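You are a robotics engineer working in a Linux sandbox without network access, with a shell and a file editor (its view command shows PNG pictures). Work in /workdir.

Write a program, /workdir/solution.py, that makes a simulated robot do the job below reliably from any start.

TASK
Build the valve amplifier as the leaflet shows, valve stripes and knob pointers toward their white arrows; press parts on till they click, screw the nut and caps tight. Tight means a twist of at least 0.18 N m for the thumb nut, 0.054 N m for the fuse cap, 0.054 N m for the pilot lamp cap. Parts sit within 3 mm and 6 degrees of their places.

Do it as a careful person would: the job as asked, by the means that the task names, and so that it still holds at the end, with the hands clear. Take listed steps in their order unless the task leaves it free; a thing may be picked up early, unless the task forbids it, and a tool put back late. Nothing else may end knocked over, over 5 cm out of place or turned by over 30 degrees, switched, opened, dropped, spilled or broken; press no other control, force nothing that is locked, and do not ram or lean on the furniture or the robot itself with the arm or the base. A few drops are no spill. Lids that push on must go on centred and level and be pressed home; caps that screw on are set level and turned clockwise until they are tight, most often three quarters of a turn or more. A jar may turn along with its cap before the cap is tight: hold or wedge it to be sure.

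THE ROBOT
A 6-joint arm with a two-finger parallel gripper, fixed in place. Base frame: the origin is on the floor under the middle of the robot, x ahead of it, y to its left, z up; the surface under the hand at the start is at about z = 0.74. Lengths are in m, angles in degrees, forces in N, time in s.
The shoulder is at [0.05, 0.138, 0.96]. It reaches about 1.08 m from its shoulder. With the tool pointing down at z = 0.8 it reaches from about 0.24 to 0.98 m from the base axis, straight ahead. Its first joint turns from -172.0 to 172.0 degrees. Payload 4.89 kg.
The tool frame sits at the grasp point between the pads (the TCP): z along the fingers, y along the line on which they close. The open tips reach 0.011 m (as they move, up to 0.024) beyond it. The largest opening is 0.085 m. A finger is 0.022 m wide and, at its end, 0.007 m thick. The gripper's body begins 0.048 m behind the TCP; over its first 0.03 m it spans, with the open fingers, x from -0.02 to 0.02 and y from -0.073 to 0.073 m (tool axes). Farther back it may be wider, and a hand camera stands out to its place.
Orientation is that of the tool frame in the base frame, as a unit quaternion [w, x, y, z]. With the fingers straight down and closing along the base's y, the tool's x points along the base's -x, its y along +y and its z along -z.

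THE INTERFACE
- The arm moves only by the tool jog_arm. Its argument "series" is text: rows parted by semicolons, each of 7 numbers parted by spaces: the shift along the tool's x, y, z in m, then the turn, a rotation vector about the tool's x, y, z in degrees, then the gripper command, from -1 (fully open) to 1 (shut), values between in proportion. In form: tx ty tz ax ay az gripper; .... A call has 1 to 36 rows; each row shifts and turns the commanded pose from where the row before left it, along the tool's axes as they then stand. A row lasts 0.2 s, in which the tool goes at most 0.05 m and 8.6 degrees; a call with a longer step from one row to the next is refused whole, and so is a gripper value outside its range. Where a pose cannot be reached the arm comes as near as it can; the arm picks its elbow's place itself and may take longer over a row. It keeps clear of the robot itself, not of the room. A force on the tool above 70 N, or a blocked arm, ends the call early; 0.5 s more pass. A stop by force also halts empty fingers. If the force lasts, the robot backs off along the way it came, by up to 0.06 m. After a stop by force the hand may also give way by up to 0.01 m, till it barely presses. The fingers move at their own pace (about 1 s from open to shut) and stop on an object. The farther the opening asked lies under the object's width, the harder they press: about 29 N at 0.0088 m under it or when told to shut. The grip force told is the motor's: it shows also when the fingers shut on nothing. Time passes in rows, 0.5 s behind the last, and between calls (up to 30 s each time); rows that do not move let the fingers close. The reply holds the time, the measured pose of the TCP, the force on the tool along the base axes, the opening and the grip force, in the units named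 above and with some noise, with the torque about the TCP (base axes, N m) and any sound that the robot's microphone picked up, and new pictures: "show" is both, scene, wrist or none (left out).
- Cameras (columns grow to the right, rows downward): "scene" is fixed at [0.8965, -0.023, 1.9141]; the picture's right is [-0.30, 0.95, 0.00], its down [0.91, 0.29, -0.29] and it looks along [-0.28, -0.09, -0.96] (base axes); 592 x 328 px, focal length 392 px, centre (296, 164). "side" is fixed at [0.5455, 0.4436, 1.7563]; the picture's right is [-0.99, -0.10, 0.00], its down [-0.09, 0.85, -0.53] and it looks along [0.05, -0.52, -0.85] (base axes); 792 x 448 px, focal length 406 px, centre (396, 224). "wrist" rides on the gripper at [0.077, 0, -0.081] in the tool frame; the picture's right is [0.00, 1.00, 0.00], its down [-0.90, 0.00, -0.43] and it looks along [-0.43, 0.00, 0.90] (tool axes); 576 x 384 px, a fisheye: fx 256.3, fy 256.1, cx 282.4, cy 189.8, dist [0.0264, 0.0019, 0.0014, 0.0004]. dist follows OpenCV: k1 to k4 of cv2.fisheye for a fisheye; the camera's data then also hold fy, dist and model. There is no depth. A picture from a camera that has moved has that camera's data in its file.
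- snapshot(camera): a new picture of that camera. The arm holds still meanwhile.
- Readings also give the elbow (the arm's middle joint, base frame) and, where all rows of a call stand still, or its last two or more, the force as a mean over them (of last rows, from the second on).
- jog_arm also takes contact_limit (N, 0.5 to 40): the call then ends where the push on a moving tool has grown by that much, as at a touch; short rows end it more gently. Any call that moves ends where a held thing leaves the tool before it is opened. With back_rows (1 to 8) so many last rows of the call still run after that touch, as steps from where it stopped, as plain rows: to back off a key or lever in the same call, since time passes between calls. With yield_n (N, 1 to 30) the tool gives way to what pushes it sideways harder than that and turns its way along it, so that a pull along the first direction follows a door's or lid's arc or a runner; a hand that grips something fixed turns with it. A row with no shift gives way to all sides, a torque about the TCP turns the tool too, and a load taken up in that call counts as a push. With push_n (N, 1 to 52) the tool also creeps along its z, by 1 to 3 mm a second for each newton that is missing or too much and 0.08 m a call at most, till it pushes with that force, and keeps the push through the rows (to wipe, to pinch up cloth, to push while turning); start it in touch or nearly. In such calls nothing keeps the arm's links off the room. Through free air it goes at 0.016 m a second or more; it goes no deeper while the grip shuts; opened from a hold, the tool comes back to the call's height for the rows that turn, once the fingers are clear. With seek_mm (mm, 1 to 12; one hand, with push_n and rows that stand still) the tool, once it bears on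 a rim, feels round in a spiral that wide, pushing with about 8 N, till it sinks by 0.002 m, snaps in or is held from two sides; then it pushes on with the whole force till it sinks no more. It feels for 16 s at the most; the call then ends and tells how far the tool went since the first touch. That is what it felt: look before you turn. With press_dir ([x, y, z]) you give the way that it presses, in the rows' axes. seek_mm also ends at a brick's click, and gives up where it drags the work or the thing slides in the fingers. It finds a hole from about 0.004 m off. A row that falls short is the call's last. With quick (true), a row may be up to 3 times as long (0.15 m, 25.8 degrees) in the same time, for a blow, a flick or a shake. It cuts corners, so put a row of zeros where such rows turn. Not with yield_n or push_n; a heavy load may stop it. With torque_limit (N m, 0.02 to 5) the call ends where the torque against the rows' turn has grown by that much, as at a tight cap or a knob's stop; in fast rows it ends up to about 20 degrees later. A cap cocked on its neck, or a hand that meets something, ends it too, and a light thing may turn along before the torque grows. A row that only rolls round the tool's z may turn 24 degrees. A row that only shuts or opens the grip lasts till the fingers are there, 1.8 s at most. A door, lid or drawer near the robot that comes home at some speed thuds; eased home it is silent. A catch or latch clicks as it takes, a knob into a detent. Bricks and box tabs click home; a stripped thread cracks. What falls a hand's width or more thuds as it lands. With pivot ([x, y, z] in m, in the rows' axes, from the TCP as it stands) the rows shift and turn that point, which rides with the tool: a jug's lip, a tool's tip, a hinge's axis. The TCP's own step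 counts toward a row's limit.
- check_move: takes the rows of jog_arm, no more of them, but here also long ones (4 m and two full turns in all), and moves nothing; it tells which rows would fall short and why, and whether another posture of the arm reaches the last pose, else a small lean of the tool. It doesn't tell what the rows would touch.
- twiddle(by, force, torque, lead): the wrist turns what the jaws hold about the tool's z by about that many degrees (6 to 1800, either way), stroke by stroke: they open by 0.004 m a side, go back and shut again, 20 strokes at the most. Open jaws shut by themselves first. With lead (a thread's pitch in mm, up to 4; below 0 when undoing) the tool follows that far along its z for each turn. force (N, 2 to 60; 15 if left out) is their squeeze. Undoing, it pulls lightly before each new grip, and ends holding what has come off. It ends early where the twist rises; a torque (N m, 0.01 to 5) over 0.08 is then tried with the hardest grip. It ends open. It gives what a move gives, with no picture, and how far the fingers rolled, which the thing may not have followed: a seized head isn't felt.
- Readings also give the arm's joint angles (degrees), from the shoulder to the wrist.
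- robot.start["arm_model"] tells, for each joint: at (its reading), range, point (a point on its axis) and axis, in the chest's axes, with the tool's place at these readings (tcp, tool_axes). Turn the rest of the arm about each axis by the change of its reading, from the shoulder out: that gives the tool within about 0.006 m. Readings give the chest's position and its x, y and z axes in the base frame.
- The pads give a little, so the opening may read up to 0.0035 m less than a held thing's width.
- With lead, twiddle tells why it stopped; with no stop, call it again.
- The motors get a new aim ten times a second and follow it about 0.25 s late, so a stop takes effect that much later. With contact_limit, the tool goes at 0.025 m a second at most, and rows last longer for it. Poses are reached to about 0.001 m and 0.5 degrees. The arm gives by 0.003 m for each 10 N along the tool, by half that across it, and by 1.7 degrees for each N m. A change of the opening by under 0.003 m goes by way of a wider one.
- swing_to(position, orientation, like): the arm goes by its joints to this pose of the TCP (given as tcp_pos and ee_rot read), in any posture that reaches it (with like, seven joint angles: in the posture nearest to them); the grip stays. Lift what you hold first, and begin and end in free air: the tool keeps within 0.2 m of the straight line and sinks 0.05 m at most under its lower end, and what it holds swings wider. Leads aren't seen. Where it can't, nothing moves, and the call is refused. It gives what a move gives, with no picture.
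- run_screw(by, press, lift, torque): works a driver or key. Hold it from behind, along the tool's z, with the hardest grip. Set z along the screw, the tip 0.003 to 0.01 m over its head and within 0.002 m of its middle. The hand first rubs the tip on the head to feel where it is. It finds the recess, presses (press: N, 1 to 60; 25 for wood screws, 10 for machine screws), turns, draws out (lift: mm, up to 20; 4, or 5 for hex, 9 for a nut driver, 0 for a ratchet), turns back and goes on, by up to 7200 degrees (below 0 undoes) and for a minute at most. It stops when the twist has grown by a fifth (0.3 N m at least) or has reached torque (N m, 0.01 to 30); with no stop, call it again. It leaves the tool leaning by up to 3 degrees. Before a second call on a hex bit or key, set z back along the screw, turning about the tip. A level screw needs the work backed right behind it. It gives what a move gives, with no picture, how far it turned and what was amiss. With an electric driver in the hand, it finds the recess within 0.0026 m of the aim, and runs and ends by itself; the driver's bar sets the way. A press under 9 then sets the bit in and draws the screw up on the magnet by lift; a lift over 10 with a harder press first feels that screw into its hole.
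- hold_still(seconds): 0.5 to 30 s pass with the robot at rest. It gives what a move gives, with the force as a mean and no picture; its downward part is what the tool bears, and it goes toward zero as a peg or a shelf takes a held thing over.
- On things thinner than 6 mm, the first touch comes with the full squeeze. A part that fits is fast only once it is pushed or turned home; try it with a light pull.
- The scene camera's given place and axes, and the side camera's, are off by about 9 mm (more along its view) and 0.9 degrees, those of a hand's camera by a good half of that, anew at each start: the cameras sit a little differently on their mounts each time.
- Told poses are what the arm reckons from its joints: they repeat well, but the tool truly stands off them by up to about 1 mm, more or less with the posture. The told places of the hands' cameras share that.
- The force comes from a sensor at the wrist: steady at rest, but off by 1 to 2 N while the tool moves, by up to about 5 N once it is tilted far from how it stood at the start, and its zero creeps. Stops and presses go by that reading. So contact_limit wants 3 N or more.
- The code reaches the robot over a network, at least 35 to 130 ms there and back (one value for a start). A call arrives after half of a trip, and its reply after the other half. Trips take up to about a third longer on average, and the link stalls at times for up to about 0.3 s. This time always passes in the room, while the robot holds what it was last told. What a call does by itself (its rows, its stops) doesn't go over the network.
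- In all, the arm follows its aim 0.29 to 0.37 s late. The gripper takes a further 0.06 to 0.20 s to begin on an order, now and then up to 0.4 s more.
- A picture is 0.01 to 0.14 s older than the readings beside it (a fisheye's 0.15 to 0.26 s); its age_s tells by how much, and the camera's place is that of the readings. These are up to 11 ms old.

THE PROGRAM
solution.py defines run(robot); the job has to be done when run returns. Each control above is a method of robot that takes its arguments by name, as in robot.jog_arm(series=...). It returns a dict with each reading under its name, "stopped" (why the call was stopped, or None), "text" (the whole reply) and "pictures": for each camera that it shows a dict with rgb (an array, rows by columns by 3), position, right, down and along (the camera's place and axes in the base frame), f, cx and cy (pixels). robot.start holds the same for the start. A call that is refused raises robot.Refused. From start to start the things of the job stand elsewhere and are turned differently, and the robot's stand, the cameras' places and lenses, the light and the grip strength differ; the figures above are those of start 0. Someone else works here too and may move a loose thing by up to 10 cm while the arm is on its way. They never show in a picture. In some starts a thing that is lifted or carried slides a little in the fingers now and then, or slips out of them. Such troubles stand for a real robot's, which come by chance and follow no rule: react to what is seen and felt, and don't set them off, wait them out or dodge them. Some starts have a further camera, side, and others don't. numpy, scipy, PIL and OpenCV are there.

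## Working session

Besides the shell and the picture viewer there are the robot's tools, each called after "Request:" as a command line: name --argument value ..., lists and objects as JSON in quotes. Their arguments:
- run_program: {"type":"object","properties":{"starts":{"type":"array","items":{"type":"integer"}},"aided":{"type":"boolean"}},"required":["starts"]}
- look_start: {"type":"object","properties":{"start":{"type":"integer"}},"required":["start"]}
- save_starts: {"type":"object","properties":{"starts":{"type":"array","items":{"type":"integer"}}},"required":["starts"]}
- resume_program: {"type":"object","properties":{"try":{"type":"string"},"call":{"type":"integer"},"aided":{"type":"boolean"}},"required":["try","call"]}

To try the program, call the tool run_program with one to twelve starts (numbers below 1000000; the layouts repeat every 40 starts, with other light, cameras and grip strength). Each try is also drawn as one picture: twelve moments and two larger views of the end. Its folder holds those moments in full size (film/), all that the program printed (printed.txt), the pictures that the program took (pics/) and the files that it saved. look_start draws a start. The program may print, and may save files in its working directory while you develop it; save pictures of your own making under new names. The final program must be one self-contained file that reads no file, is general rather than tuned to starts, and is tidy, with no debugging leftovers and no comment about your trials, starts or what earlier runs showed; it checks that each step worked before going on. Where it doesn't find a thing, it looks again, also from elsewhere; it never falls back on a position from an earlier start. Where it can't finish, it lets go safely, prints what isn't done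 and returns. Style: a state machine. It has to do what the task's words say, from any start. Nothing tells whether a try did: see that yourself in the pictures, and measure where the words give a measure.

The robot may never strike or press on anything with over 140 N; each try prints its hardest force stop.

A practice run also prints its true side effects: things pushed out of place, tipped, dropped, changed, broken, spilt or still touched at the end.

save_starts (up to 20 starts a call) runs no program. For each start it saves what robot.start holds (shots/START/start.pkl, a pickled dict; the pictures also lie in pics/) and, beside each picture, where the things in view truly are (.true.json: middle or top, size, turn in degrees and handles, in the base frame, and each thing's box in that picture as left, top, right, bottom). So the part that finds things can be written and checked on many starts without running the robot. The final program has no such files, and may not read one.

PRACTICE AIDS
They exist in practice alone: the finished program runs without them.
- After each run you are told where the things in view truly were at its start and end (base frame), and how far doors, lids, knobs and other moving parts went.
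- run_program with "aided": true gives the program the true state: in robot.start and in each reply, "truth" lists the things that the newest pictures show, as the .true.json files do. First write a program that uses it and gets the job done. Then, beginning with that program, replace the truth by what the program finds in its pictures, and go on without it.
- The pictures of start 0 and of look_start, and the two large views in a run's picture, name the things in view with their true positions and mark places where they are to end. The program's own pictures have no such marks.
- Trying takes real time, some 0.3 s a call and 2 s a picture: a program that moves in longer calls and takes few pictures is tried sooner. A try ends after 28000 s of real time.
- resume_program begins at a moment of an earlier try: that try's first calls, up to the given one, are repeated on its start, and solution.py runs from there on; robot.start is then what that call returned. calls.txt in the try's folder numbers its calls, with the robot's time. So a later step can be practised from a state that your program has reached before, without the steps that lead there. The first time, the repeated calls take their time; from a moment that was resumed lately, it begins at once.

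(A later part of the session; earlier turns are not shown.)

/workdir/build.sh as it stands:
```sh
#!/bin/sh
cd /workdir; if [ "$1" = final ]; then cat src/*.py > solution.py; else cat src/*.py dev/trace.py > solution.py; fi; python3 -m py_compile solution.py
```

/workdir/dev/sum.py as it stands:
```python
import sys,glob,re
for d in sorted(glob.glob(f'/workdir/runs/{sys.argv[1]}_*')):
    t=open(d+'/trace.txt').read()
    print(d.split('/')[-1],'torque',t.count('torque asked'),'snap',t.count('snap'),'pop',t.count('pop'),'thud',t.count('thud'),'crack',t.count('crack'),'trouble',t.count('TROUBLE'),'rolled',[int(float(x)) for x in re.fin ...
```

Request:
run_program --starts '[55,41,97,63]' --aided true

```text
start 55: the program ran to its end; ended at 197 s after 98 calls; force stops 0; side effects: none; picture: runs/052_start55/film.png
truly, at the start (base frame, m): amplifier chassis middle [0.626, -0.154, 0.793], turned 10.0 degrees; ring transformer middle [0.768, -0.38, 0.755], turned -35.0 degrees; clamping washer middle [0.6, 0.167, 0.773], turned -58.0 degrees; rectifier valve middle [0.567, 0.221, 0.802], turned -38.0 degrees; power valve middle [0.658, 0.202, 0.794], turned -73.0 degrees; power valve middle [0.624, 0.257, 0.794], turned -28.0 degrees; small valve middle [0.726, 0.094, 0.783], turned -83.0 degrees; small valve middle [0.668, 0.058, 0.783], turned -48.0 degrees; valve shield middle [0.783, -0.53, 0.772], turned 86.0 degrees; valve shield middle [0.636, -0.631, 0.772], turned -95.0 degrees; can capacitor middle [0.626, -0.475, 0.765], turned 33.0 degrees; can capacitor middle [0.446, -0.386, 0.765], turned -105.0 degrees; red knob middle [0.609, -0.389, 0.75], turned -104.0 degrees; cream knob middle [0.684, -0.46, 0.75], turned -73.0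 degrees; cream knob middle [0.452, -0.458, 0.75], turned 83.0 degrees; black knob middle [0.702, -0.653, 0.75], turned 39.0 degrees
truly, at the end (base frame, m): amplifier chassis middle [0.626, -0.154, 0.793], turned 10.0 degrees; ring transformer middle [0.768, -0.38, 0.755], turned -35.0 degrees; clamping washer middle [0.495, 0.121, 0.741], turned -53.0 degrees; fuse middle [0.634, 0.112, 0.768], turned -58.0 degrees; rectifier valve middle [0.567, 0.221, 0.802], turned -38.0 degrees; power valve middle [0.658, 0.202, 0.794], turned -73.0 degrees; power valve middle [0.624, 0.257, 0.794], turned -28.0 degrees; small valve middle [0.726, 0.094, 0.783], turned -83.0 degrees; small valve middle [0.668, 0.058, 0.783], turned -48.0 degrees; valve shield middle [0.783, -0.53, 0.772], turned 86.0 degrees; valve shield middle [0.636, -0.631, 0.772], turned -95.0 degrees; can capacitor middle [0.626, -0.475, 0.765], turned 33.0 degrees; can capacitor middle [0.446, -0.386, 0.765], turned -105.0 degrees; red knob middle [0.609, -0.389, 0.75], turned -104.0 degrees; cream knob middle [0.684, -0.46, 0.75], turned -73.0 degrees; cream knob middle [0.452, -0.458, 0.75], turned 83.0 degrees
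l55z-1to38.5:F5g12w41.0 n5 | l55z-1to36:F5g28w41.0 n5 | l55z-1to27.5:F4g43w41.0 n5 | T | T | T | T | T | T | T | T | T

start 41: the program ran to its end; ended at 302 s after 159 calls; force stops 0; side effects: none; picture: runs/052_start41/film.png
truly, at the start (base frame, m): amplifier chassis middle [0.721, 0.012, 0.793], turned 170.0 degrees; ring transformer middle [0.787, -0.233, 0.755], turned -99.0 degrees; clamping washer middle [0.665, 0.357, 0.773], turned -108.0 degrees; rectifier valve middle [0.685, 0.418, 0.802], turned -88.0 degrees; power valve middle [0.73, 0.336, 0.794], turned -123.0 degrees; power valve middle [0.749, 0.397, 0.794], turned -78.0 degrees; small valve middle [0.69, 0.215, 0.783], turned -133.0 degrees; small valve middle [0.625, 0.235, 0.783], turned -98.0 degrees; valve shield middle [0.956, -0.534, 0.772], turned -173.0 degrees; valve shield middle [0.66, -0.36, 0.772], turned 108.0 degrees; can capacitor middle [0.704, -0.451, 0.765], turned 61.0 degrees; can capacitor middle [0.757, -0.533, 0.765], turned 45.0 degrees; red knob middle [0.635, -0.205, 0.75], turned 62.0 degrees; cream knob middle [0.886, -0.177, 0.75], turned 104.0 degrees; cream knob middle [0.803, -0.33, 0.75], turned -19.0 degrees; black knob middle [0.709, -0.221, 0.75], turned -28.0 degrees
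truly, at the end (base frame, m): amplifier chassis middle [0.721, 0.012, 0.793], turned 170.0 degrees; ring transformer middle [0.787, -0.233, 0.755], turned -99.0 degrees; clamping washer middle [0.56, 0.394, 0.741], turned -107.0 degrees; fuse middle [0.645, 0.296, 0.768], turned -108.0 degrees; rectifier valve middle [0.685, 0.418, 0.802], turned -88.0 degrees; power valve middle [0.73, 0.336, 0.794], turned -123.0 degrees; power valve middle [0.749, 0.397, 0.794], turned -78.0 degrees; small valve middle [0.69, 0.215, 0.783], turned -133.0 degrees; small valve middle [0.625, 0.235, 0.783], turned -98.0 degrees; valve shield middle [0.956, -0.534, 0.772], turned -173.0 degrees; valve shield middle [0.66, -0.36, 0.772], turned 108.0 degrees; can capacitor middle [0.704, -0.451, 0.765], turned 61.0 degrees; can capacitor middle [0.757, -0.533, 0.765], turned 45.0 degrees; red knob middle [0.635, -0.205, 0.75], turned 62.0 degrees; cream knob middle [0.886, -0.177, 0.75], turned 104.0 degrees; cream knob middle [0.803, -0.33, 0.75], turned -19.0 degrees
l55z-1to38.5:F4g10w40.8 n5 | l55z-1to36:F2g25w40.8 n5 | l55z-1to27.5:F0g40w40.8 n5 | l55z-2.5to38.5:F4g11w40.8 n5 | l55z-2.5to36:F5g25w40.8 n5 | l55z-2.5to27.5:F6g40w40.3 n4 | l60z-1to38.5:F2g11w40.3 n5 | T | T | T | T | T

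start 97: the program ran to its end; ended at 439 s after 239 calls; force stops 0; side effects: none; picture: runs/052_start97/film.png
truly, at the start (base frame, m): amplifier chassis middle [0.509, -0.117, 0.793], turned 0.0 degrees; ring transformer middle [0.568, -0.571, 0.755], turned 125.0 degrees; clamping washer middle [0.463, 0.191, 0.773], turned -98.0 degrees; fuse middle [0.454, 0.128, 0.768], turned -98.0 degrees; rectifier valve middle [0.472, 0.255, 0.802], turned -78.0 degrees; power valve middle [0.53, 0.182, 0.794], turned -113.0 degrees; power valve middle [0.539, 0.245, 0.794], turned -68.0 degrees; small valve middle [0.512, 0.055, 0.783], turned -123.0 degrees; small valve middle [0.445, 0.064, 0.783], turned -88.0 degrees; valve shield middle [0.486, -0.306, 0.772], turned -159.0 degrees; valve shield middle [0.723, -0.405, 0.772], turned -79.0 degrees; can capacitor middle [0.687, -0.689, 0.765], turned -112.0 degrees; can capacitor middle [0.656, -0.269, 0.765], turned 80.0 degrees; red knob middle [0.517, -0.372, 0.75], turned -34.0 degrees; cream knob middle [0.577, -0.315, 0.75], turned 51.0 degrees; cream knob middle [0.789, -0.48, 0.75], turned -13.0 degrees
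truly, at the end (base frame, m): amplifier chassis middle [0.509, -0.117, 0.793], turned 0.0 degrees; ring transformer middle [0.568, -0.571, 0.755], turned 125.0 degrees; clamping washer middle [0.346, 0.251, 0.741], turned -101.0 degrees; fuse middle [0.454, 0.128, 0.768], turned -98.0 degrees; rectifier valve middle [0.472, 0.255, 0.802], turned -78.0 degrees; power valve middle [0.53, 0.182, 0.794], turned -113.0 degrees; power valve middle [0.539, 0.245, 0.794], turned -68.0 degrees; small valve middle [0.512, 0.055, 0.783], turned -123.0 degrees; small valve middle [0.445, 0.064, 0.783], turned -88.0 degrees; valve shield middle [0.486, -0.306, 0.772], turned -159.0 degrees; valve shield middle [0.723, -0.405, 0.772], turned -79.0 degrees; can capacitor middle [0.687, -0.689, 0.765], turned -112.0 degrees; can capacitor middle [0.656, -0.269, 0.765], turned 80.0 degrees; red knob middle [0.517, -0.372, 0.75], turned -34.0 degrees; cream knob middle [0.577, -0.315, 0.75], turned 51.0 degrees; cream knob middle [0.789, -0.48, 0.75], turned -13.0 degrees
l55z-1to38.5:F4g10w40.3 n0 | l55z-1to36:F3g18w40.3 n5 | l55z-1to27.5:F4g38w40.3 n5 | l55z-2.5to38.5:F5g7w40.3 n5 | l55z-2.5to36:F10g22w40.3 n0 | l55z-2.5to27.5:F5g38w40.3 n5 | l60z-1to38.5:F1g7w40.3 n5 | l60z-1to36:F2g19w40.3 n5 | l60z-1to27.5:F3g38w40.3 n5 | l60z-2.5to38.5:F8g6w40.3 n5 | l60z-2.5to36:F8g21w40.3 n4 | l60z-2.5to27.5:F7g38w40.3 n4

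start 63: the program ran to its end; ended at 439 s after 246 calls; force stops 0; side effects: none; picture: runs/052_start63/film.png
truly, at the start (base frame, m): amplifier chassis middle [0.641, -0.068, 0.793], turned 4.0 degrees; ring transformer middle [0.465, -0.361, 0.755], turned 128.0 degrees; clamping washer middle [0.507, 0.277, 0.773], turned -98.0 degrees; rectifier valve middle [0.516, 0.34, 0.802], turned -78.0 degrees; power valve middle [0.574, 0.267, 0.794], turned -113.0 degrees; power valve middle [0.583, 0.331, 0.794], turned -68.0 degrees; small valve middle [0.557, 0.14, 0.783], turned -123.0 degrees; small valve middle [0.489, 0.15, 0.783], turned -88.0 degrees; valve shield middle [0.724, -0.39, 0.772], turned 99.0 degrees; valve shield middle [0.895, -0.518, 0.772], turned 14.0 degrees; can capacitor middle [0.5, -0.521, 0.765], turned -18.0 degrees; can capacitor middle [0.576, -0.484, 0.765], turned 109.0 degrees; red knob middle [0.639, -0.286, 0.75], turned -74.0 degrees; cream knob middle [0.649, -0.414, 0.75], turned 59.0 degrees; cream knob middle [0.852, -0.344, 0.75], turned 6.0 degrees; black knob middle [0.438, -0.531, 0.75], turned 90.0 degrees
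truly, at the end (base frame, m): amplifier chassis middle [0.641, -0.068, 0.793], turned 4.0 degrees; ring transformer middle [0.465, -0.361, 0.755], turned 128.0 degrees; clamping washer middle [0.699, 0.221, 0.741], turned -110.0 degrees; fuse middle [0.498, 0.213, 0.768], turned -98.0 degrees; rectifier valve middle [0.516, 0.34, 0.802], turned -78.0 degrees; power valve middle [0.575, 0.267, 0.794], turned -113.0 degrees; power valve middle [0.583, 0.331, 0.794], turned -68.0 degrees; small valve middle [0.557, 0.14, 0.783], turned -123.0 degrees; small valve middle [0.489, 0.15, 0.783], turned -88.0 degrees; valve shield middle [0.724, -0.39, 0.772], turned 99.0 degrees; valve shield middle [0.895, -0.518, 0.772], turned 14.0 degrees; can capacitor middle [0.5, -0.521, 0.765], turned -18.0 degrees; can capacitor middle [0.576, -0.484, 0.765], turned 109.0 degrees; red knob middle [0.639, -0.286, 0.75], turned -74.0 degrees; cream knob middle [0.649, -0.414, 0.75], turned 59.0 degrees; cream knob middle [0.852, -0.344, 0.75], turned 6.0 degrees
l55z-1to38.5:F2g10w41.3 n5 | l55z-1to36:F2g22w40.6 n5 | l55z-1to27.5:F-1g37w40.6 n5 | l55z-2.5to38.5:F5g10w40.6 n5 | l55z-2.5to36:F4g18w40.3 n5 | l55z-2.5to27.5:F4g37w40.3 n5 | l60z-1to38.5:F0g7w40.3 n5 | l60z-1to36:F-2g18w40.3 n0 | l60z-1to27.5:F1g37w40.3 n5 | l60z-2.5to38.5:F1g7w40.3 n4 | l60z-2.5to36:F5g18w40.3 n5 | l60z-2.5to27.5:F4g38w40.3 n3
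```

```bash
cd /workdir && ./build.sh
```

```text
(no output)
```

Request:
run_program --starts '[109,110,111,112,113,114,115,148]'

```text
start 109: the program ran to its end; ended at 1175 s after 425 calls; force stops 0; side effects: none; picture: runs/053_start109/film.png
truly, at the start (base frame, m): amplifier chassis middle [0.716, -0.243, 0.793], turned -82.0 degrees; ring transformer middle [0.82, -0.492, 0.755], turned 104.0 degrees; clamping washer middle [0.59, 0.14, 0.773], turned -92.0 degrees; fuse middle [0.588, 0.076, 0.768], turned -92.0 degrees; rectifier valve middle [0.592, 0.204, 0.802], turned -72.0 degrees; power valve middle [0.658, 0.138, 0.794], turned -107.0 degrees; power valve middle [0.66, 0.202, 0.794], turned -62.0 degrees; small valve middle [0.654, 0.01, 0.783], turned -117.0 degrees; small valve middle [0.586, 0.012, 0.783], turned -82.0 degrees; valve shield middle [0.542, -0.566, 0.772], turned 54.0 degrees; valve shield middle [0.623, -0.552, 0.772], turned -70.0 degrees; can capacitor middle [0.924, -0.549, 0.765], turned 167.0 degrees; can capacitor middle [0.493, -0.427, 0.765], turned 179.0 degrees; red knob middle [0.71, -0.519, 0.75], turned -77.0 degrees; cream knob middle [0.744, -0.685, 0.75], turned 162.0 degrees; cream knob middle [0.643, -0.722, 0.75], turned -114.0 degrees
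truly, at the end (base frame, m): amplifier chassis middle [0.715, -0.243, 0.793], turned -82.0 degrees; ring transformer middle [0.758, -0.122, 0.812], turned 14.0 degrees; clamping washer middle [0.757, -0.121, 0.829], turned -52.0 degrees; fuse middle [0.684, -0.116, 0.814], turned -105.0 degrees; rectifier valve middle [0.776, -0.2, 0.84], turned -84.0 degrees; power valve middle [0.786, -0.274, 0.832], turned -82.0 degrees; power valve middle [0.796, -0.348, 0.832], turned -83.0 degrees; small valve middle [0.73, -0.366, 0.821], turned -82.0 degrees; small valve middle [0.721, -0.299, 0.821], turned -83.0 degrees; valve shield middle [0.721, -0.299, 0.829], turned 54.0 degrees; valve shield middle [0.73, -0.366, 0.829], turned -41.0 degrees; can capacitor middle [0.712, -0.236, 0.821], turned 167.0 degrees; can capacitor middle [0.702, -0.176, 0.821], turned 179.0 degrees; red knob middle [0.64, -0.198, 0.81], turned -83.0 degrees; cream knob middle [0.657, -0.317, 0.81], turned -82.0 degrees; cream knob middle [0.649, -0.257, 0.81], turned -81.0 degrees
left 0 [] 8set_down; 9set_down; 10aim:the part has slipped out of the fingers; 10search; 12set_down

start 110: the program ran to its end; ended at 1171 s after 425 calls; force stops 0; side effects: none; picture: runs/053_start110/film.png
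truly, at the start (base frame, m): amplifier chassis middle [0.613, -0.135, 0.793], turned -90.0 degrees; ring transformer middle [0.647, -0.348, 0.755], turned -84.0 degrees; clamping washer middle [0.496, 0.189, 0.773], turned -60.0 degrees; fuse middle [0.528, 0.134, 0.768], turned -60.0 degrees; rectifier valve middle [0.463, 0.244, 0.802], turned -40.0 degrees; power valve middle [0.554, 0.223, 0.794], turned -75.0 degrees; power valve middle [0.522, 0.278, 0.794], turned -30.0 degrees; small valve middle [0.619, 0.113, 0.783], turned -85.0 degrees; small valve middle [0.561, 0.078, 0.783], turned -50.0 degrees; valve shield middle [0.492, -0.485, 0.772], turned 164.0 degrees; valve shield middle [0.807, -0.604, 0.772], turned 177.0 degrees; can capacitor middle [0.822, -0.478, 0.765], turned 163.0 degrees; can capacitor middle [0.739, -0.346, 0.765], turned -143.0 degrees; red knob middle [0.482, -0.38, 0.75], turned -167.0 degrees; cream knob middle [0.564, -0.399, 0.75], turned -126.0 degrees; cream knob middle [0.572, -0.454, 0.75], turned -114.0 degrees
truly, at the end (base frame, m): amplifier chassis middle [0.611, -0.135, 0.793], turned -90.0 degrees; ring transformer middle [0.67, -0.02, 0.812], turned -159.0 degrees; clamping washer middle [0.669, -0.02, 0.828], turned -63.0 degrees; fuse middle [0.597, -0.005, 0.814], turned -104.0 degrees; rectifier valve middle [0.677, -0.1, 0.84], turned -89.0 degrees; power valve middle [0.678, -0.25, 0.832], turned -90.0 degrees; power valve middle [0.677, -0.175, 0.832], turned -89.0 degrees; small valve middle [0.61, -0.259, 0.821], turned -88.0 degrees; small valve middle [0.61, -0.191, 0.821], turned -90.0 degrees; valve shield middle [0.61, -0.191, 0.829], turned 179.0 degrees; valve shield middle [0.61, -0.259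, 0.829], turned 132.0 degrees; can capacitor middle [0.609, -0.127, 0.821], turned 148.0 degrees; can capacitor middle [0.607, -0.067, 0.821], turned -23.0 degrees; red knob middle [0.543, -0.08, 0.81], turned -90.0 degrees; cream knob middle [0.543, -0.14, 0.81], turned -91.0 degrees; cream knob middle [0.544, -0.2, 0.81], turned -90.0 degrees
left 0 [] 5set_down; 10pick:the fingers did not close on the black knob; 19set_down

start 111: the program ran to its end; ended at 1167 s after 407 calls; force stops 0; side effects: none; picture: runs/053_start111/film.png
truly, at the start (base frame, m): amplifier chassis middle [0.562, -0.189, 0.793], turned 173.0 degrees; ring transformer middle [0.6, -0.507, 0.755], turned 165.0 degrees; clamping washer middle [0.468, 0.158, 0.773], turned -117.0 degrees; fuse middle [0.439, 0.101, 0.768], turned -117.0 degrees; rectifier valve middle [0.496, 0.216, 0.802], turned -97.0 degrees; power valve middle [0.528, 0.128, 0.794], turned -132.0 degrees; power valve middle [0.557, 0.185, 0.794], turned -87.0 degrees; small valve middle [0.471, 0.014, 0.783], turned -142.0 degrees; small valve middle [0.41, 0.044, 0.783], turned -107.0 degrees; valve shield middle [0.766, -0.662, 0.772], turned -158.0 degrees; valve shield middle [0.628, -0.361, 0.772], turned -172.0 degrees; can capacitor middle [0.326, -0.434, 0.765], turned -150.0 degrees; can capacitor middle [0.784, -0.461, 0.765], turned 117.0 degrees; red knob middle [0.43, -0.349, 0.75], turned 147.0 degrees; cream knob middle [0.445, -0.486, 0.75], turned -94.0 degrees; cream knob middle [0.536, -0.358, 0.75], turned 37.0 degrees
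truly, at the end (base frame, m): amplifier chassis middle [0.561, -0.188, 0.793], turned 173.0 degrees; ring transformer middle [0.668, -0.259, 0.812], turned 135.0 degrees; clamping washer middle [0.667, -0.26, 0.828], turned -100.0 degrees; fuse middle [0.691, -0.19, 0.814], turned -117.0 degrees; rectifier valve middle [0.587, -0.258, 0.84], turned 172.0 degrees; power valve middle [0.513, -0.248, 0.832], turned 172.0 degrees; power valve middle [0.438, -0.239, 0.832], turned 173.0 degrees; small valve middle [0.438, -0.17, 0.821], turned 173.0 degrees; small valve middle [0.506, -0.179, 0.821], turned 172.0 degrees; valve shield middle [0.438, -0.17, 0.829], turned -173.0 degrees; valve shield middle [0.506, -0.179, 0.829], turned -172.0 degrees; can capacitor middle [0.629, -0.192, 0.821], turned -150.0 degrees; can capacitor middle [0.569, -0.187, 0.821], turned 116.0 degrees; red knob middle [0.624, -0.127, 0.81], turned 175.0 degrees; cream knob middle [0.505, -0.112, 0.81], turned 173.0 degrees; cream knob middle [0.564, -0.12, 0.81], turned 173.0 degrees
left 0 [] 0pick:the fingers did not close on the transformer; 19search; 19set_down

start 112: the program ran to its end; ended at 1065 s after 395 calls; force stops 0; side effects: none; picture: runs/053_start112/film.png
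truly, at the start (base frame, m): amplifier chassis middle [0.629, -0.071, 0.793], turned -88.0 degrees; ring transformer middle [0.382, -0.22, 0.755], turned 173.0 degrees; clamping washer middle [0.471, 0.268, 0.773], turned -70.0 degrees; fuse middle [0.493, 0.208, 0.768], turned -70.0 degrees; rectifier valve middle [0.449, 0.328, 0.802], turned -50.0 degrees; power valve middle [0.535, 0.291, 0.794], turned -85.0 degrees; power valve middle [0.513, 0.351, 0.794], turned -40.0 degrees; small valve middle [0.578, 0.17, 0.783], turned -95.0 degrees; small valve middle [0.514, 0.147, 0.783], turned -60.0 degrees; valve shield middle [0.547, -0.463, 0.772], turned -86.0 degrees; valve shield middle [0.769, -0.421, 0.772], turned 33.0 degrees; can capacitor middle [0.501, -0.531, 0.765], turned -66.0 degrees; can capacitor middle [0.597, -0.536, 0.765], turned -176.0 degrees; red knob middle [0.366, -0.423, 0.75], turned 59.0 degrees; cream knob middle [0.453, -0.021, 0.75], turned 132.0 degrees; cream knob middle [0.481, -0.132, 0.75], turned -23.0 degrees
truly, at the end (base frame, m): amplifier chassis middle [0.628, -0.071, 0.793], turned -88.0 degrees; ring transformer middle [0.681, 0.046, 0.812], turned 83.0 degrees; clamping washer middle [0.681, 0.046, 0.828], turned -56.0 degrees; fuse middle [0.608, 0.058, 0.814], turned -85.0 degrees; rectifier valve middle [0.692, -0.034, 0.84], turned -89.0 degrees; power valve middle [0.695, -0.108, 0.832], turned -87.0 degrees; power valve middle [0.698, -0.183, 0.832], turned -87.0 degrees; small valve middle [0.631, -0.195, 0.821], turned -87.0 degrees; small valve middle [0.628, -0.127, 0.821], turned -88.0 degrees; valve shield middle [0.628, -0.127, 0.829], turned -87.0 degrees; valve shield middle [0.631, -0.195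, 0.829], turned 63.0 degrees; can capacitor middle [0.621, -0.003, 0.821], turned -20.0 degrees; can capacitor middle [0.625, -0.063, 0.821], turned 169.0 degrees; red knob middle [0.557, -0.019, 0.81], turned -87.0 degrees; cream knob middle [0.56, -0.079, 0.81], turned -87.0 degrees; cream knob middle [0.562, -0.139, 0.81], turned -89.0 degrees
left 0 []

start 113: the program ran to its end; ended at 1087 s after 395 calls; force stops 0; side effects: none; picture: runs/053_start113/film.png
truly, at the start (base frame, m): amplifier chassis middle [0.534, -0.075, 0.793], turned 1.0 degrees; ring transformer middle [0.557, -0.312, 0.755], turned 75.0 degrees; clamping washer middle [0.551, 0.238, 0.773], turned -100.0 degrees; fuse middle [0.539, 0.175, 0.768], turned -100.0 degrees; rectifier valve middle [0.562, 0.301, 0.802], turned -80.0 degrees; power valve middle [0.618, 0.226, 0.794], turned -115.0 degrees; power valve middle [0.629, 0.289, 0.794], turned -70.0 degrees; small valve middle [0.595, 0.1, 0.783], turned -125.0 degrees; small valve middle [0.528, 0.112, 0.783], turned -90.0 degrees; valve shield middle [0.819, -0.629, 0.772], turned 100.0 degrees; valve shield middle [0.676, -0.511, 0.772], turned -163.0 degrees; can capacitor middle [0.537, -0.222, 0.765], turned 136.0 degrees; can capacitor middle [0.614, -0.499, 0.765], turned 101.0 degrees; red knob middle [0.428, -0.212, 0.75], turned -174.0 degrees; cream knob middle [0.717, -0.322, 0.75], turned -170.0 degrees; cream knob middle [0.582, -0.386, 0.75], turned 160.0 degrees
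truly, at the end (base frame, m): amplifier chassis middle [0.533, -0.074, 0.793], turned 1.0 degrees; ring transformer middle [0.417, -0.019, 0.812], turned 75.0 degrees; clamping washer middle [0.417, -0.019, 0.828], turned -133.0 degrees; rectifier valve middle [0.497, -0.009, 0.84], turned 1.0 degrees; power valve middle [0.572, -0.008, 0.832], turned 0.0 degrees; power valve middle [0.647, -0.006, 0.832], turned 2.0 degrees; small valve middle [0.657, -0.074, 0.821], turned 1.0 degrees; small valve middle [0.589, -0.075, 0.821], turned 2.0 degrees; valve shield middle [0.657, -0.074, 0.829], turned 100.0 degrees; valve shield middle [0.589, -0.075, 0.829], turned -163.0 degrees; can capacitor middle [0.465, -0.08, 0.821], turned 151.0 degrees; can capacitor middle [0.525, -0.077, 0.821], turned 101.0 degrees; red knob middle [0.48, -0.144, 0.81], turned 1.0 degrees; cream knob middle [0.54, -0.142, 0.81], turned 1.0 degrees; cream knob middle [0.6, -0.141, 0.81], turned 1.0 degrees; black knob middle [0.66, -0.14, 0.81], turned 1.0 degrees
left 0 [] 19search; 19set_down

start 114: the program ran to its end; ended at 1225 s after 438 calls; force stops 0; side effects: none; picture: runs/053_start114/film.png
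truly, at the start (base frame, m): amplifier chassis middle [0.708, -0.138, 0.793], turned -171.0 degrees; ring transformer middle [0.625, -0.36, 0.755], turned 121.0 degrees; clamping washer middle [0.602, 0.177, 0.773], turned -97.0 degrees; rectifier valve middle [0.61, 0.241, 0.802], turned -77.0 degrees; power valve middle [0.669, 0.169, 0.794], turned -112.0 degrees; power valve middle [0.677, 0.232, 0.794], turned -67.0 degrees; small valve middle [0.654, 0.042, 0.783], turned -122.0 degrees; small valve middle [0.586, 0.05, 0.783], turned -87.0 degrees; valve shield middle [0.476, -0.328, 0.772], turned -166.0 degrees; valve shield middle [0.775, -0.368, 0.772], turned 66.0 degrees; can capacitor middle [0.884, -0.318, 0.765], turned -138.0 degrees; can capacitor middle [0.715, -0.53, 0.765], turned -24.0 degrees; red knob middle [0.607, -0.565, 0.75], turned -112.0 degrees; cream knob middle [0.928, -0.481, 0.75], turned -119.0 degrees; cream knob middle [0.744, -0.306, 0.75], turned -96.0 degrees; black knob middle [0.882, -0.393, 0.75], turned 131.0 degrees
truly, at the end (base frame, m): amplifier chassis middle [0.708, -0.138, 0.793], turned -171.0 degrees; ring transformer middle [0.831, -0.177, 0.812], turned 75.0 degrees; clamping washer middle [0.831, -0.177, 0.828], turned -95.0 degrees; rectifier valve middle [0.753, -0.197, 0.84], turned -170.0 degrees; power valve middle [0.678, -0.209, 0.832], turned -172.0 degrees; power valve middle [0.604, -0.221, 0.832], turned -170.0 degrees; small valve middle [0.585, -0.155, 0.821], turned -171.0 degrees; small valve middle [0.652, -0.144, 0.821], turned -171.0 degrees; valve shield middle [0.652, -0.144, 0.829], turned -136.0 degrees; valve shield middle [0.585, -0.155, 0.829], turned 66.0 degrees; can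 capacitor middle [0.715, -0.134, 0.821], turned -168.0 degrees; can capacitor middle [0.774, -0.123, 0.821], turned -24.0 degrees; red knob middle [0.752, -0.062, 0.81], turned -172.0 degrees; cream knob middle [0.633, -0.081, 0.81], turned -172.0 degrees; cream knob middle [0.692, -0.071, 0.81], turned -171.0 degrees; black knob middle [0.574, -0.09, 0.81], turned -171.0 degrees
left 0 [] 7pick:the fingers did not close on the red knob; 7set_down; 9set_down; 10set_down

start 115: the program ran to its end; ended at 1175 s after 428 calls; force stops 0; side effects: none; picture: runs/053_start115/film.png
truly, at the start (base frame, m): amplifier chassis middle [0.713, -0.115, 0.793], turned -91.0 degrees; ring transformer middle [0.748, -0.353, 0.755], turned -93.0 degrees; clamping washer middle [0.564, 0.252, 0.773], turned -123.0 degrees; rectifier valve middle [0.599, 0.306, 0.802], turned -103.0 degrees; power valve middle [0.621, 0.216, 0.794], turned -138.0 degrees; power valve middle [0.656, 0.269, 0.794], turned -93.0 degrees; small valve middle [0.552, 0.108, 0.783], turned -148.0 degrees; small valve middle [0.495, 0.145, 0.783], turned -113.0 degrees; valve shield middle [0.609, -0.501, 0.772], turned -102.0 degrees; valve shield middle [0.576, -0.395, 0.772], turned -150.0 degrees; can capacitor middle [0.428, -0.387, 0.765], turned -4.0 degrees; can capacitor middle [0.466, -0.558, 0.765], turned -56.0 degrees; red knob middle [0.564, -0.149, 0.75], turned 133.0 degrees; cream knob middle [0.528, -0.208, 0.75], turned 90.0 degrees; cream knob middle [0.64, -0.354, 0.75], turned -24.0 degrees; black knob middle [0.923, -0.473, 0.75], turned 34.0 degrees
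truly, at the end (base frame, m): amplifier chassis middle [0.712, -0.115, 0.793], turned -91.0 degrees; ring transformer middle [0.772, -0.001, 0.812], turned -77.0 degrees; clamping washer middle [0.771, -0.001, 0.828], turned 128.0 degrees; rectifier valve middle [0.779, -0.081, 0.84], turned -91.0 degrees; power valve middle [0.778, -0.156, 0.832], turned -91.0 degrees; power valve middle [0.776, -0.231, 0.832], turned -90.0 degrees; small valve middle [0.708, -0.239, 0.821], turned -90.0 degrees; small valve middle [0.709, -0.171, 0.821], turned -91.0 degrees; valve shield middle [0.708, -0.239, 0.829], turned -102.0 degrees; valve shield middle [0.709, -0.171, 0.829], turned -120.0 degrees; can capacitor middle [0.709, -0.047, 0.821], turned 116.0 degrees; can capacitor middle [0.71, -0.107, 0.821], turned -56.0 degrees; red knob middle [0.645, -0.059, 0.81], turned -91.0 degrees; cream knob middle [0.644, -0.119, 0.81], turned -90.0 degrees; cream knob middle [0.643, -0.179, 0.81], turned -91.0 degrees; black knob middle [0.642, -0.239, 0.81], turned -91.0 degrees
left 0 [] 5set_down; 6set_down; 7pick:the fingers did not close on the red knob; 10set_down

start 148: the program ran to its end; ended at 1247 s after 444 calls; force stops 0; side effects: none; picture: runs/053_start148/film.png
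truly, at the start (base frame, m): amplifier chassis middle [0.788, -0.141, 0.793], turned -84.0 degrees; ring transformer middle [0.543, -0.473, 0.755], turned 119.0 degrees; clamping washer middle [0.739, 0.239, 0.773], turned -87.0 degrees; fuse middle [0.742, 0.175, 0.768], turned -87.0 degrees; rectifier valve middle [0.737, 0.303, 0.802], turned -67.0 degrees; power valve middle [0.807, 0.242, 0.794], turned -102.0 degrees; power valve middle [0.805, 0.306, 0.794], turned -57.0 degrees; small valve middle [0.813, 0.114, 0.783], turned -112.0 degrees; small valve middle [0.745, 0.111, 0.783], turned -77.0 degrees; valve shield middle [0.942, -0.543, 0.772], turned -125.0 degrees; valve shield middle [0.955, -0.472, 0.772], turned 21.0 degrees; can capacitor middle [0.591, -0.381, 0.765], turned 116.0 degrees; can capacitor middle [0.821, -0.501, 0.765], turned 162.0 degrees; red knob middle [0.617, -0.612, 0.75], turned 113.0 degrees; cream knob middle [0.582, -0.136, 0.75], turned 48.0 degrees; cream knob middle [0.7, -0.433, 0.75], turned 91.0 degrees
truly, at the end (base frame, m): amplifier chassis middle [0.787, -0.141, 0.793], turned -84.0 degrees; ring transformer middle [0.833, -0.021, 0.812], turned 44.0 degrees; clamping washer middle [0.832, -0.021, 0.829], turned -61.0 degrees; fuse middle [0.759, -0.013, 0.814], turned -103.0 degrees; rectifier valve middle [0.849, -0.099, 0.84], turned -85.0 degrees; power valve middle [0.857, -0.174, 0.832], turned -85.0 degrees; power valve middle [0.865, -0.248, 0.832], turned -84.0 degrees; small valve middle [0.798, -0.264, 0.821], turned -84.0 degrees; small valve middle [0.791, -0.197, 0.821], turned -84.0 degrees; valve shield middle [0.798, -0.264, 0.829], turned -126.0 degrees; valve shield middle [0.791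, -0.197, 0.829], turned 20.0 degrees; can capacitor middle [0.776, -0.074, 0.821], turned 131.0 degrees; can capacitor middle [0.784, -0.133, 0.821], turned 147.0 degrees; red knob middle [0.714, -0.093, 0.81], turned -84.0 degrees; cream knob middle [0.72, -0.153, 0.81], turned -84.0 degrees; cream knob middle [0.726, -0.213, 0.81], turned -84.0 degrees
left 0 [] 2set_down; 5set_down; 7set_down; 18set_down; 19set_down
```

```bash
cd /workdir && python3 dev/sum.py 053; grep -h "seek" runs/053_start*/trace.txt | cut -c1-200
```

```text
053_start109 torque 3 snap 14 pop 0 thud 0 crack 0 trouble 1 rolled [1070, 844, 729, 689]
053_start110 torque 3 snap 14 pop 0 thud 0 crack 0 trouble 1 rolled [1050, 900, 201, 700, 679]
053_start111 torque 3 snap 14 pop 0 thud 0 crack 0 trouble 1 rolled [1080, 940, 127, 711, 712]
053_start112 torque 3 snap 14 pop 0 thud 0 crack 0 trouble 0 rolled [1040, 900, 229, 697, 682]
053_start113 torque 3 snap 14 pop 0 thud 0 crack 0 trouble 0 rolled [1080, 970, 129, 710, 720]
053_start114 torque 3 snap 14 pop 0 thud 0 crack 0 trouble 1 rolled [1080, 940, 127, 721, 718]
053_start115 torque 3 snap 14 pop 0 thud 0 crack 0 trouble 1 rolled [1060, 900, 203, 876, 676]
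053_start148 torque 3 snap 14 pop 0 thud 0 crack 0 trouble 0 rolled [1050, 900, 0, 712, 689]
      #123 jog seek F[-0.6 -0.7 1.3] w25.6 h9.6 row 3: it sank and bears again, or is held from two sides touch=[0.0003, 0.0025, -0.003]
      #193 jog seek F[0.9 -1.2 0.4] w21.7 h4.3 row 3: it sank and bears again, or is held from two sides touch=[0.0, 0.0001, -0.0008] heard=snap
      #126 jog seek F[-0.2 0.1 1.5] w25.5 h9.6 row 3: it sank and bears again, or is held from two sides touch=[0.0016, -0.0008, -0.003]
      #405 jog seek F[1.2 -0.1 0.3] w38.8 h-0.3 row 3: it sank and bears again, or is held from two sides touch=[0.0003, -0.0007, -0.0041] heard=snap
```

```bash
cd /workdir && for k in 109 148 110; do echo == $k; awk '/^0 transformer insert/{p=1} /^3 /{p=0} p' runs/053_start$k/trace.txt | grep -v "settle\|relocate\|inspect_racked\|approach\|pick" | cut -c1-170; done; grep -h "thumb nut release" runs/04[0167]_*/trace.txt runs/053*/trace.txt | sed 's/.* h\([0-9.]*\) .*/\1/' | sort | tr '\n' ' '
```

```text
== 109
0 transformer insert #37 t102 r179 at[0.756 -0.122 0.888] y8 l0 w57.5 h64.3 held[0.2 0.5 -27.3]
      #39 jog F[0.7 0.0 -2.1] w57.5 h1.5 row 30: touch 
      down 58.0 went[0.2 0.1 -53.5]
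0 transformer release #39 t110 r187 at[0.758 -0.122 0.825] y8 l0 w57.5 h1.5 held[0.2 0.5 -27.3]
0 transformer check #41 t114 r189 at[0.759 -0.122 0.860] y8 l0 w66.4
      check d[-0.0 -0.2 0.7] yaw0.0 lean0.0,0.0 s0.68
      down 52.3 went[0.1 0.1 -52.8]
1 washer aim #48 t129 r202 at[0.590 0.140 0.819] y-52 l-0 w41.2 h5.3 held[-0.3 0.0 -17.7]
      measure_held d[0.4 0.3 0.0] yaw0.0 lean0.0,0.0 s0.62
      measure_held d[-1.0 0.5 1.7] yaw0.0 lean0.0,0.0 s0.69
      measure_held d[1.4 0.0 -2.0] yaw0.0 lean-4.6,0.0 s0.68
1 washer insert #50 t135 r209 at[0.759 -0.121 0.878] y-7 l-0 w40.3 h64.1 held[0.1 0.3 -17.7]
      #54 jog F[0.2 0.0 0.9] w40.3 h36.2 row 14: touch 
      down 28.5 went[0.2 -0.2 -19.3]
1 washer release #54 t142 r216 at[0.758 -0.121 0.850] y-7 l-0 w40.3 h36.2 held[0.1 0.3 -17.7]
1 washer check #56 t145 r218 at[0.758 -0.121 0.885] y-7 l-0 w49.6
      check d[0.0 0.5 0.6] yaw0.0 lean0.0,0.0 s0.80
      down 75.0 went[0.6 -0.2 -74.5]
2 thumb nut aim #63 t160 r230 at[0.533 -0.111 0.797] y-7 l0 w24.8 h-26.5 held[-0.4 0.0 -27.5]
      measure_held d[0.5 0.5 0.0] yaw0.0 lean0.0,0.0 s0.65
      measure_held d[1.1 0.5 -0.8] yaw0.0 lean0.0,0.0 s0.68
      measure_held d[2.0 0.0 -2.7] yaw0.0 lean1.3,0.0 s0.66
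2 thumb nut insert #65 t165 r235 at[0.758 -0.121 0.889] y-7 l0 w24.8 h65.5 held[0.1 0.5 -27.5]
      #69 jog F[-0.3 0.0 0.3] w24.8 h37.8 row 11: touch 
      down 21.3 went[-0.5 0.0 -17.5]
2 thumb nut screw #69 t172 r241 at[0.758 -0.122 0.861] y-7 l0 w24.8 h37.8 held[0.1 0.5 -27.5]
      #70 twi F[0.1 -0.1 0.4] w37.6 h37.1  rolled=1070.0
      #71 twi F[0.5 0.5 0.4] w37.6 h35.8 the twist at the wrist rose to the torque asked for rolled=844.0
2 thumb nut release #71 t312 r399 at[0.758 -0.122 0.859] y-113 l-1 w37.6 h35.8 held[0.1 0.5 -27.5]
2 thumb nut check #73 t315 r401 at[0.758 -0.122 0.895] y-113 l-1 w34.4
      check d[-0.0 -0.2 1.7] yaw0.0 lean0.0,0.0 s0.43
== 148
0 transformer insert #37 t104 r182 at[0.834 -0.021 0.885] y9 l0 w57.6 h61.7 held[-0.9 0.2 -27.4]
      #41 jog F[-0.6 0.5 -2.7] w57.6 h1.4 row 31: touch 
      down 58.3 went[0.3 -0.1 -53.9]
0 transformer release #41 t116 r190 at[0.833 -0.021 0.825] y9 l-0 w57.6 h1.4 held[-0.9 0.2 -27.4]
0 transformer check #43 t118 r193 at[0.833 -0.021 0.860] y9 l-0 w66.4
      check d[-0.0 -0.4 0.5] yaw0.0 lean0.0,0.0 s0.68
      down 52.0 went[0.0 0.1 -51.8]
1 washer aim #52 t136 r206 at[0.738 0.240 0.820] y-46 l-0 w40.8 h5.7 held[0.5 0.0 -18.4]
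      measure_held d[-0.2 0.3 -0.0] yaw0.0 lean0.0,0.0 s0.54
      measure_held d[-1.5 0.4 1.7] yaw0.0 lean0.0,0.0 s0.62
      measure_held d[0.3 -0.0 -1.0] yaw0.0 lean-4.0,0.0 s0.62
1 washer insert #54 t141 r212 at[0.832 -0.020 0.877] y-16 l0 w40.8 h62.8 held[0.3 0.3 -18.4]
      #56 jog F[0.8 0.4 0.7] w40.8 h34.9 row 14: touch 
      down 28.3 went[0.3 0.0 -20.4]
1 washer release #56 t146 r217 at[0.832 -0.020 0.849] y-16 l0 w40.8 h34.9 held[0.3 0.3 -18.4]
1 washer check #58 t149 r219 at[0.832 -0.020 0.884] y-16 l0 w50.0
      check d[-0.0 -0.5 0.8] yaw0.0 lean0.0,0.0 s0.80
      down 75.2 went[0.0 0.0 -76.0]
2 thumb nut set_down #67 t169 r235 at[0.914 -0.615 0.796] y-26 l-46 w24.4 h-26.3 held[-10.3 0.0 -27.7]
      #70 jog F[0.7 1.1 0.1] w24.4 h-55.7 row 16: touch 
      down 60.0 went[0.1 0.3 -39.1]
      down 74.5 went[0.0 -0.7 -74.7]
2 thumb nut aim #78 t198 r258 at[0.514 -0.310 0.797] y-26 l-0 w24.4 h-25.7 held[-0.6 0.0 -26.8]
      measure_held d[0.2 0.0 0.0] yaw0.0 lean0.0,0.0 s0.63
      measure_held d[1.0 -0.1 -1.1] yaw0.0 lean0.0,0.0 s0.65
      measure_held d[0.6 0.0 -1.2] yaw0.0 lean2.0,0.0 s0.68
2 thumb nut insert #80 t205 r267 at[0.834 -0.021 0.885] y-11 l0 w24.4 h61.8 held[-0.3 -0.0 -26.8]
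      #82 jog F[-0.2 0.5 0.3] w24.4 h38.4 row 11: touch 
      down 21.6 went[0.1 -0.1 -17.2]
2 thumb nut screw #82 t209 r272 at[0.833 -0.020 0.861] y-11 l-0 w24.4 h38.4 held[-0.3 -0.0 -26.8]
      #83 twi F[-0.4 0.4 -0.2] w37.6 h35.8  rolled=1050.0
      #84 twi F[-0.6 0.1 -0.2] w37.6 h34.3  rolled=900.0
      #85 twi F[-0.1 0.3 -1.0] w37.6 h34.8 the twist at the wrist rose to the torque asked for rolled=0.0
2 thumb nut release #85 t360 r443 at[0.834 -0.020 0.858] y9 l1 w37.6 h34.8 held[-0.3 -0.0 -26.8]
2 thumb nut check #87 t363 r446 at[0.833 -0.020 0.893] y9 l1 w33.6
      check d[0.0 0.6 0.9] yaw0.0 lean0.0,0.0 s0.46
== 110
0 transformer insert #37 t102 r184 at[0.672 -0.021 0.887] y-7 l-0 w58.0 h64.4 held[-0.8 0.5 -26.5]
      #39 jog F[0.4 0.7 -2.9] w58.0 h1.3 row 31: touch 
      down 58.0 went[-0.2 -0.2 -53.7]
0 transformer release #39 t110 r191 at[0.672 -0.021 0.824] y-7 l-0 w58.0 h1.3 held[-0.8 0.5 -26.5]
0 transformer check #41 t114 r193 at[0.672 -0.020 0.859] y-7 l-0 w66.3
      check d[0.0 0.0 0.7] yaw0.0 lean0.0,0.0 s0.64
      down 51.5 went[-0.6 0.4 -51.2]
1 washer aim #50 t131 r207 at[0.496 0.189 0.820] y-17 l0 w40.5 h5.7 held[0.1 0.0 -18.5]
      measure_held d[0.1 0.8 0.0] yaw0.0 lean0.0,0.0 s0.41
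      measure_held d[-1.7 0.9 4.3] yaw0.0 lean0.0,0.0 s0.65
      measure_held d[0.8 -0.0 0.6] yaw0.0 lean-4.8,0.0 s0.53
1 washer insert #52 t136 r213 at[0.670 -0.020 0.879] y-17 l-0 w40.5 h68.7 held[-1.6 0.9 -14.2]
      #56 jog F[0.6 0.6 -0.6] w40.5 h39.6 row 11: touch 
      down 28.3 went[0.1 -0.4 -15.7]
1 washer release #56 t142 r220 at[0.672 -0.021 0.850] y-17 l-0 w40.5 h39.6 held[-1.6 0.9 -14.2]
1 washer check #58 t146 r222 at[0.671 -0.021 0.885] y-17 l-0 w49.6
      check d[-0.0 -0.3 1.0] yaw0.0 lean0.0,0.0 s0.83
      down 75.5 went[0.0 -0.3 -75.3]
2 thumb nut aim #65 t161 r234 at[0.451 -0.189 0.797] y-17 l-0 w24.9 h-26.3 held[-0.1 0.0 -27.1]
      measure_held d[0.5 0.3 -0.0] yaw0.0 lean0.0,0.0 s0.71
      measure_held d[0.7 0.3 -0.3] yaw0.0 lean0.0,0.0 s0.72
      measure_held d[1.0 -0.0 -1.1] yaw0.0 lean1.2,0.0 s0.69
2 thumb nut insert #67 t166 r239 at[0.671 -0.020 0.887] y-17 l-0 w24.9 h63.5 held[0.4 0.3 -27.1]
      #69 jog F[0.4 0.3 -0.6] w24.9 h38.3 row 10: touch 
      down 21.6 went[-0.3 -0.1 -17.3]
2 thumb nut screw #69 t171 r244 at[0.671 -0.020 0.862] y-17 l-0 w24.9 h38.3 held[0.4 0.3 -27.1]
      #70 twi F[0.3 0.0 -1.6] w37.6 h36.4  rolled=1050.0
      #71 twi F[-0.1 0.8 -0.6] w37.6 h36.1  rolled=900.0
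      #72 twi F[0.2 0.1 -0.6] w37.6 h36.7 the twist at the wrist rose to the torque asked for rolled=201.0
2 thumb nut release #72 t337 r470 at[0.670 -0.020 0.860] y-36 l1 w37.6 h36.7 held[0.4 0.3 -27.1]
2 thumb nut check #74 t340 r472 at[0.670 -0.020 0.895] y-36 l1 w33.6
      check d[-0.0 0.4 -0.1] yaw0.0 lean0.0,0.0 s0.51
31.2 31.6 32.0 32.1 32.8 32.8 33.4 33.6 33.6 33.9 33.9 34.0 34.0 34.1 34.4 34.5 34.8 34.8 34.9 35.0 35.0 35.1 35.2 35.3 35.3 35.4 35.4 35.4 35.6 35.6 35.6 35.7 35.7 35.8 35.9 36.6 36.6 36.7 38.6 
```

```bash
cd /workdir && cat dev/vc.py; python3 dev/vc.py 053_start109:56,73 053_start148:58,87 053_start110:58,74 053_start111:58,74; grep -h "^2 thumb nut check" runs/053_start11[0-5]/trace.txt | cut -c1-40; for d in runs/04[0167]_* runs/053*; do echo -n "$(grep -A8 '^2 thumb nut screw' $d/trace.txt | grep -o 'rolled=[0-9]*' | cut -d= -f2 | paste -sd+ | bc) "; done
```

```text
exec(open('/workdir/dev/lib.py').read())
T=[]
for spec in sys.argv[1:]:
    run,ns=spec.split(':'); R=load_run(run)
    for n in ns.split(','):
        e=min(R,key=lambda e:abs(e['n']-int(n))); v=view_at(e); k=KINDS[e['part'][0]]; p=PP(e['part'][1])
        if e['held']: h=PP(e['held']); p=Pose(v.tool.to_world(h.at),*v.tool.angles+h.angles)
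        im=overlay(v,k,p,half=50,z=1.8); im=(255*(im/255.)**0.7).astype(np.uint8)
        cv2.putText(im,f"{run[-2:]} {e['n']} y{wrap(p.yaw):.0f} l{p.lean:.0f} T{v.tool.lean:.0f}",(2,12),0,0.42,(255,255,0),1); T.append(im)
save('a',tile(T,min(len(T),8)))
2 thumb nut check #74 t340 r472 at[0.670
2 thumb nut check #89 t370 r480 at[0.669
2 thumb nut check #80 t336 r466 at[0.682
2 thumb nut check #76 t322 r470 at[0.416
2 thumb nut check #74 t332 r513 at[0.830
2 thumb nut check #78 t338 r495 at[0.773
                                        bash: bc: command not found
bash: bc: command not found
bash: bc: command not found
bash: bc: command not found
bash: bc: command not found
bash: bc: command not found
bash: bc: command not found
bash: bc: command not found
bash: bc: command not found
bash: bc: command not found
bash: bc: command not found
bash: bc: command not found
bash: bc: command not found
bash: bc: command not found
bash: bc: command not found
bash: bc: command not found
bash: bc: command not found
bash: bc: command not found
bash: bc: command not found
bash: bc: command not found
bash: bc: command not found
bash: bc: command not found
bash: bc: command not found
bash: bc: command not found
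bash: bc: command not found
bash: bc: command not found
bash: bc: command not found
bash: bc: command not found
bash: bc: command not found
bash: bc: command not found
bash: bc: command not found
bash: bc: command not found
bash: bc: command not found
bash: bc: command not found
bash: bc: command not found
bash: bc: command not found
bash: bc: command not found
bash: bc: command not found
bash: bc: command not found
bash: bc: command not found
```

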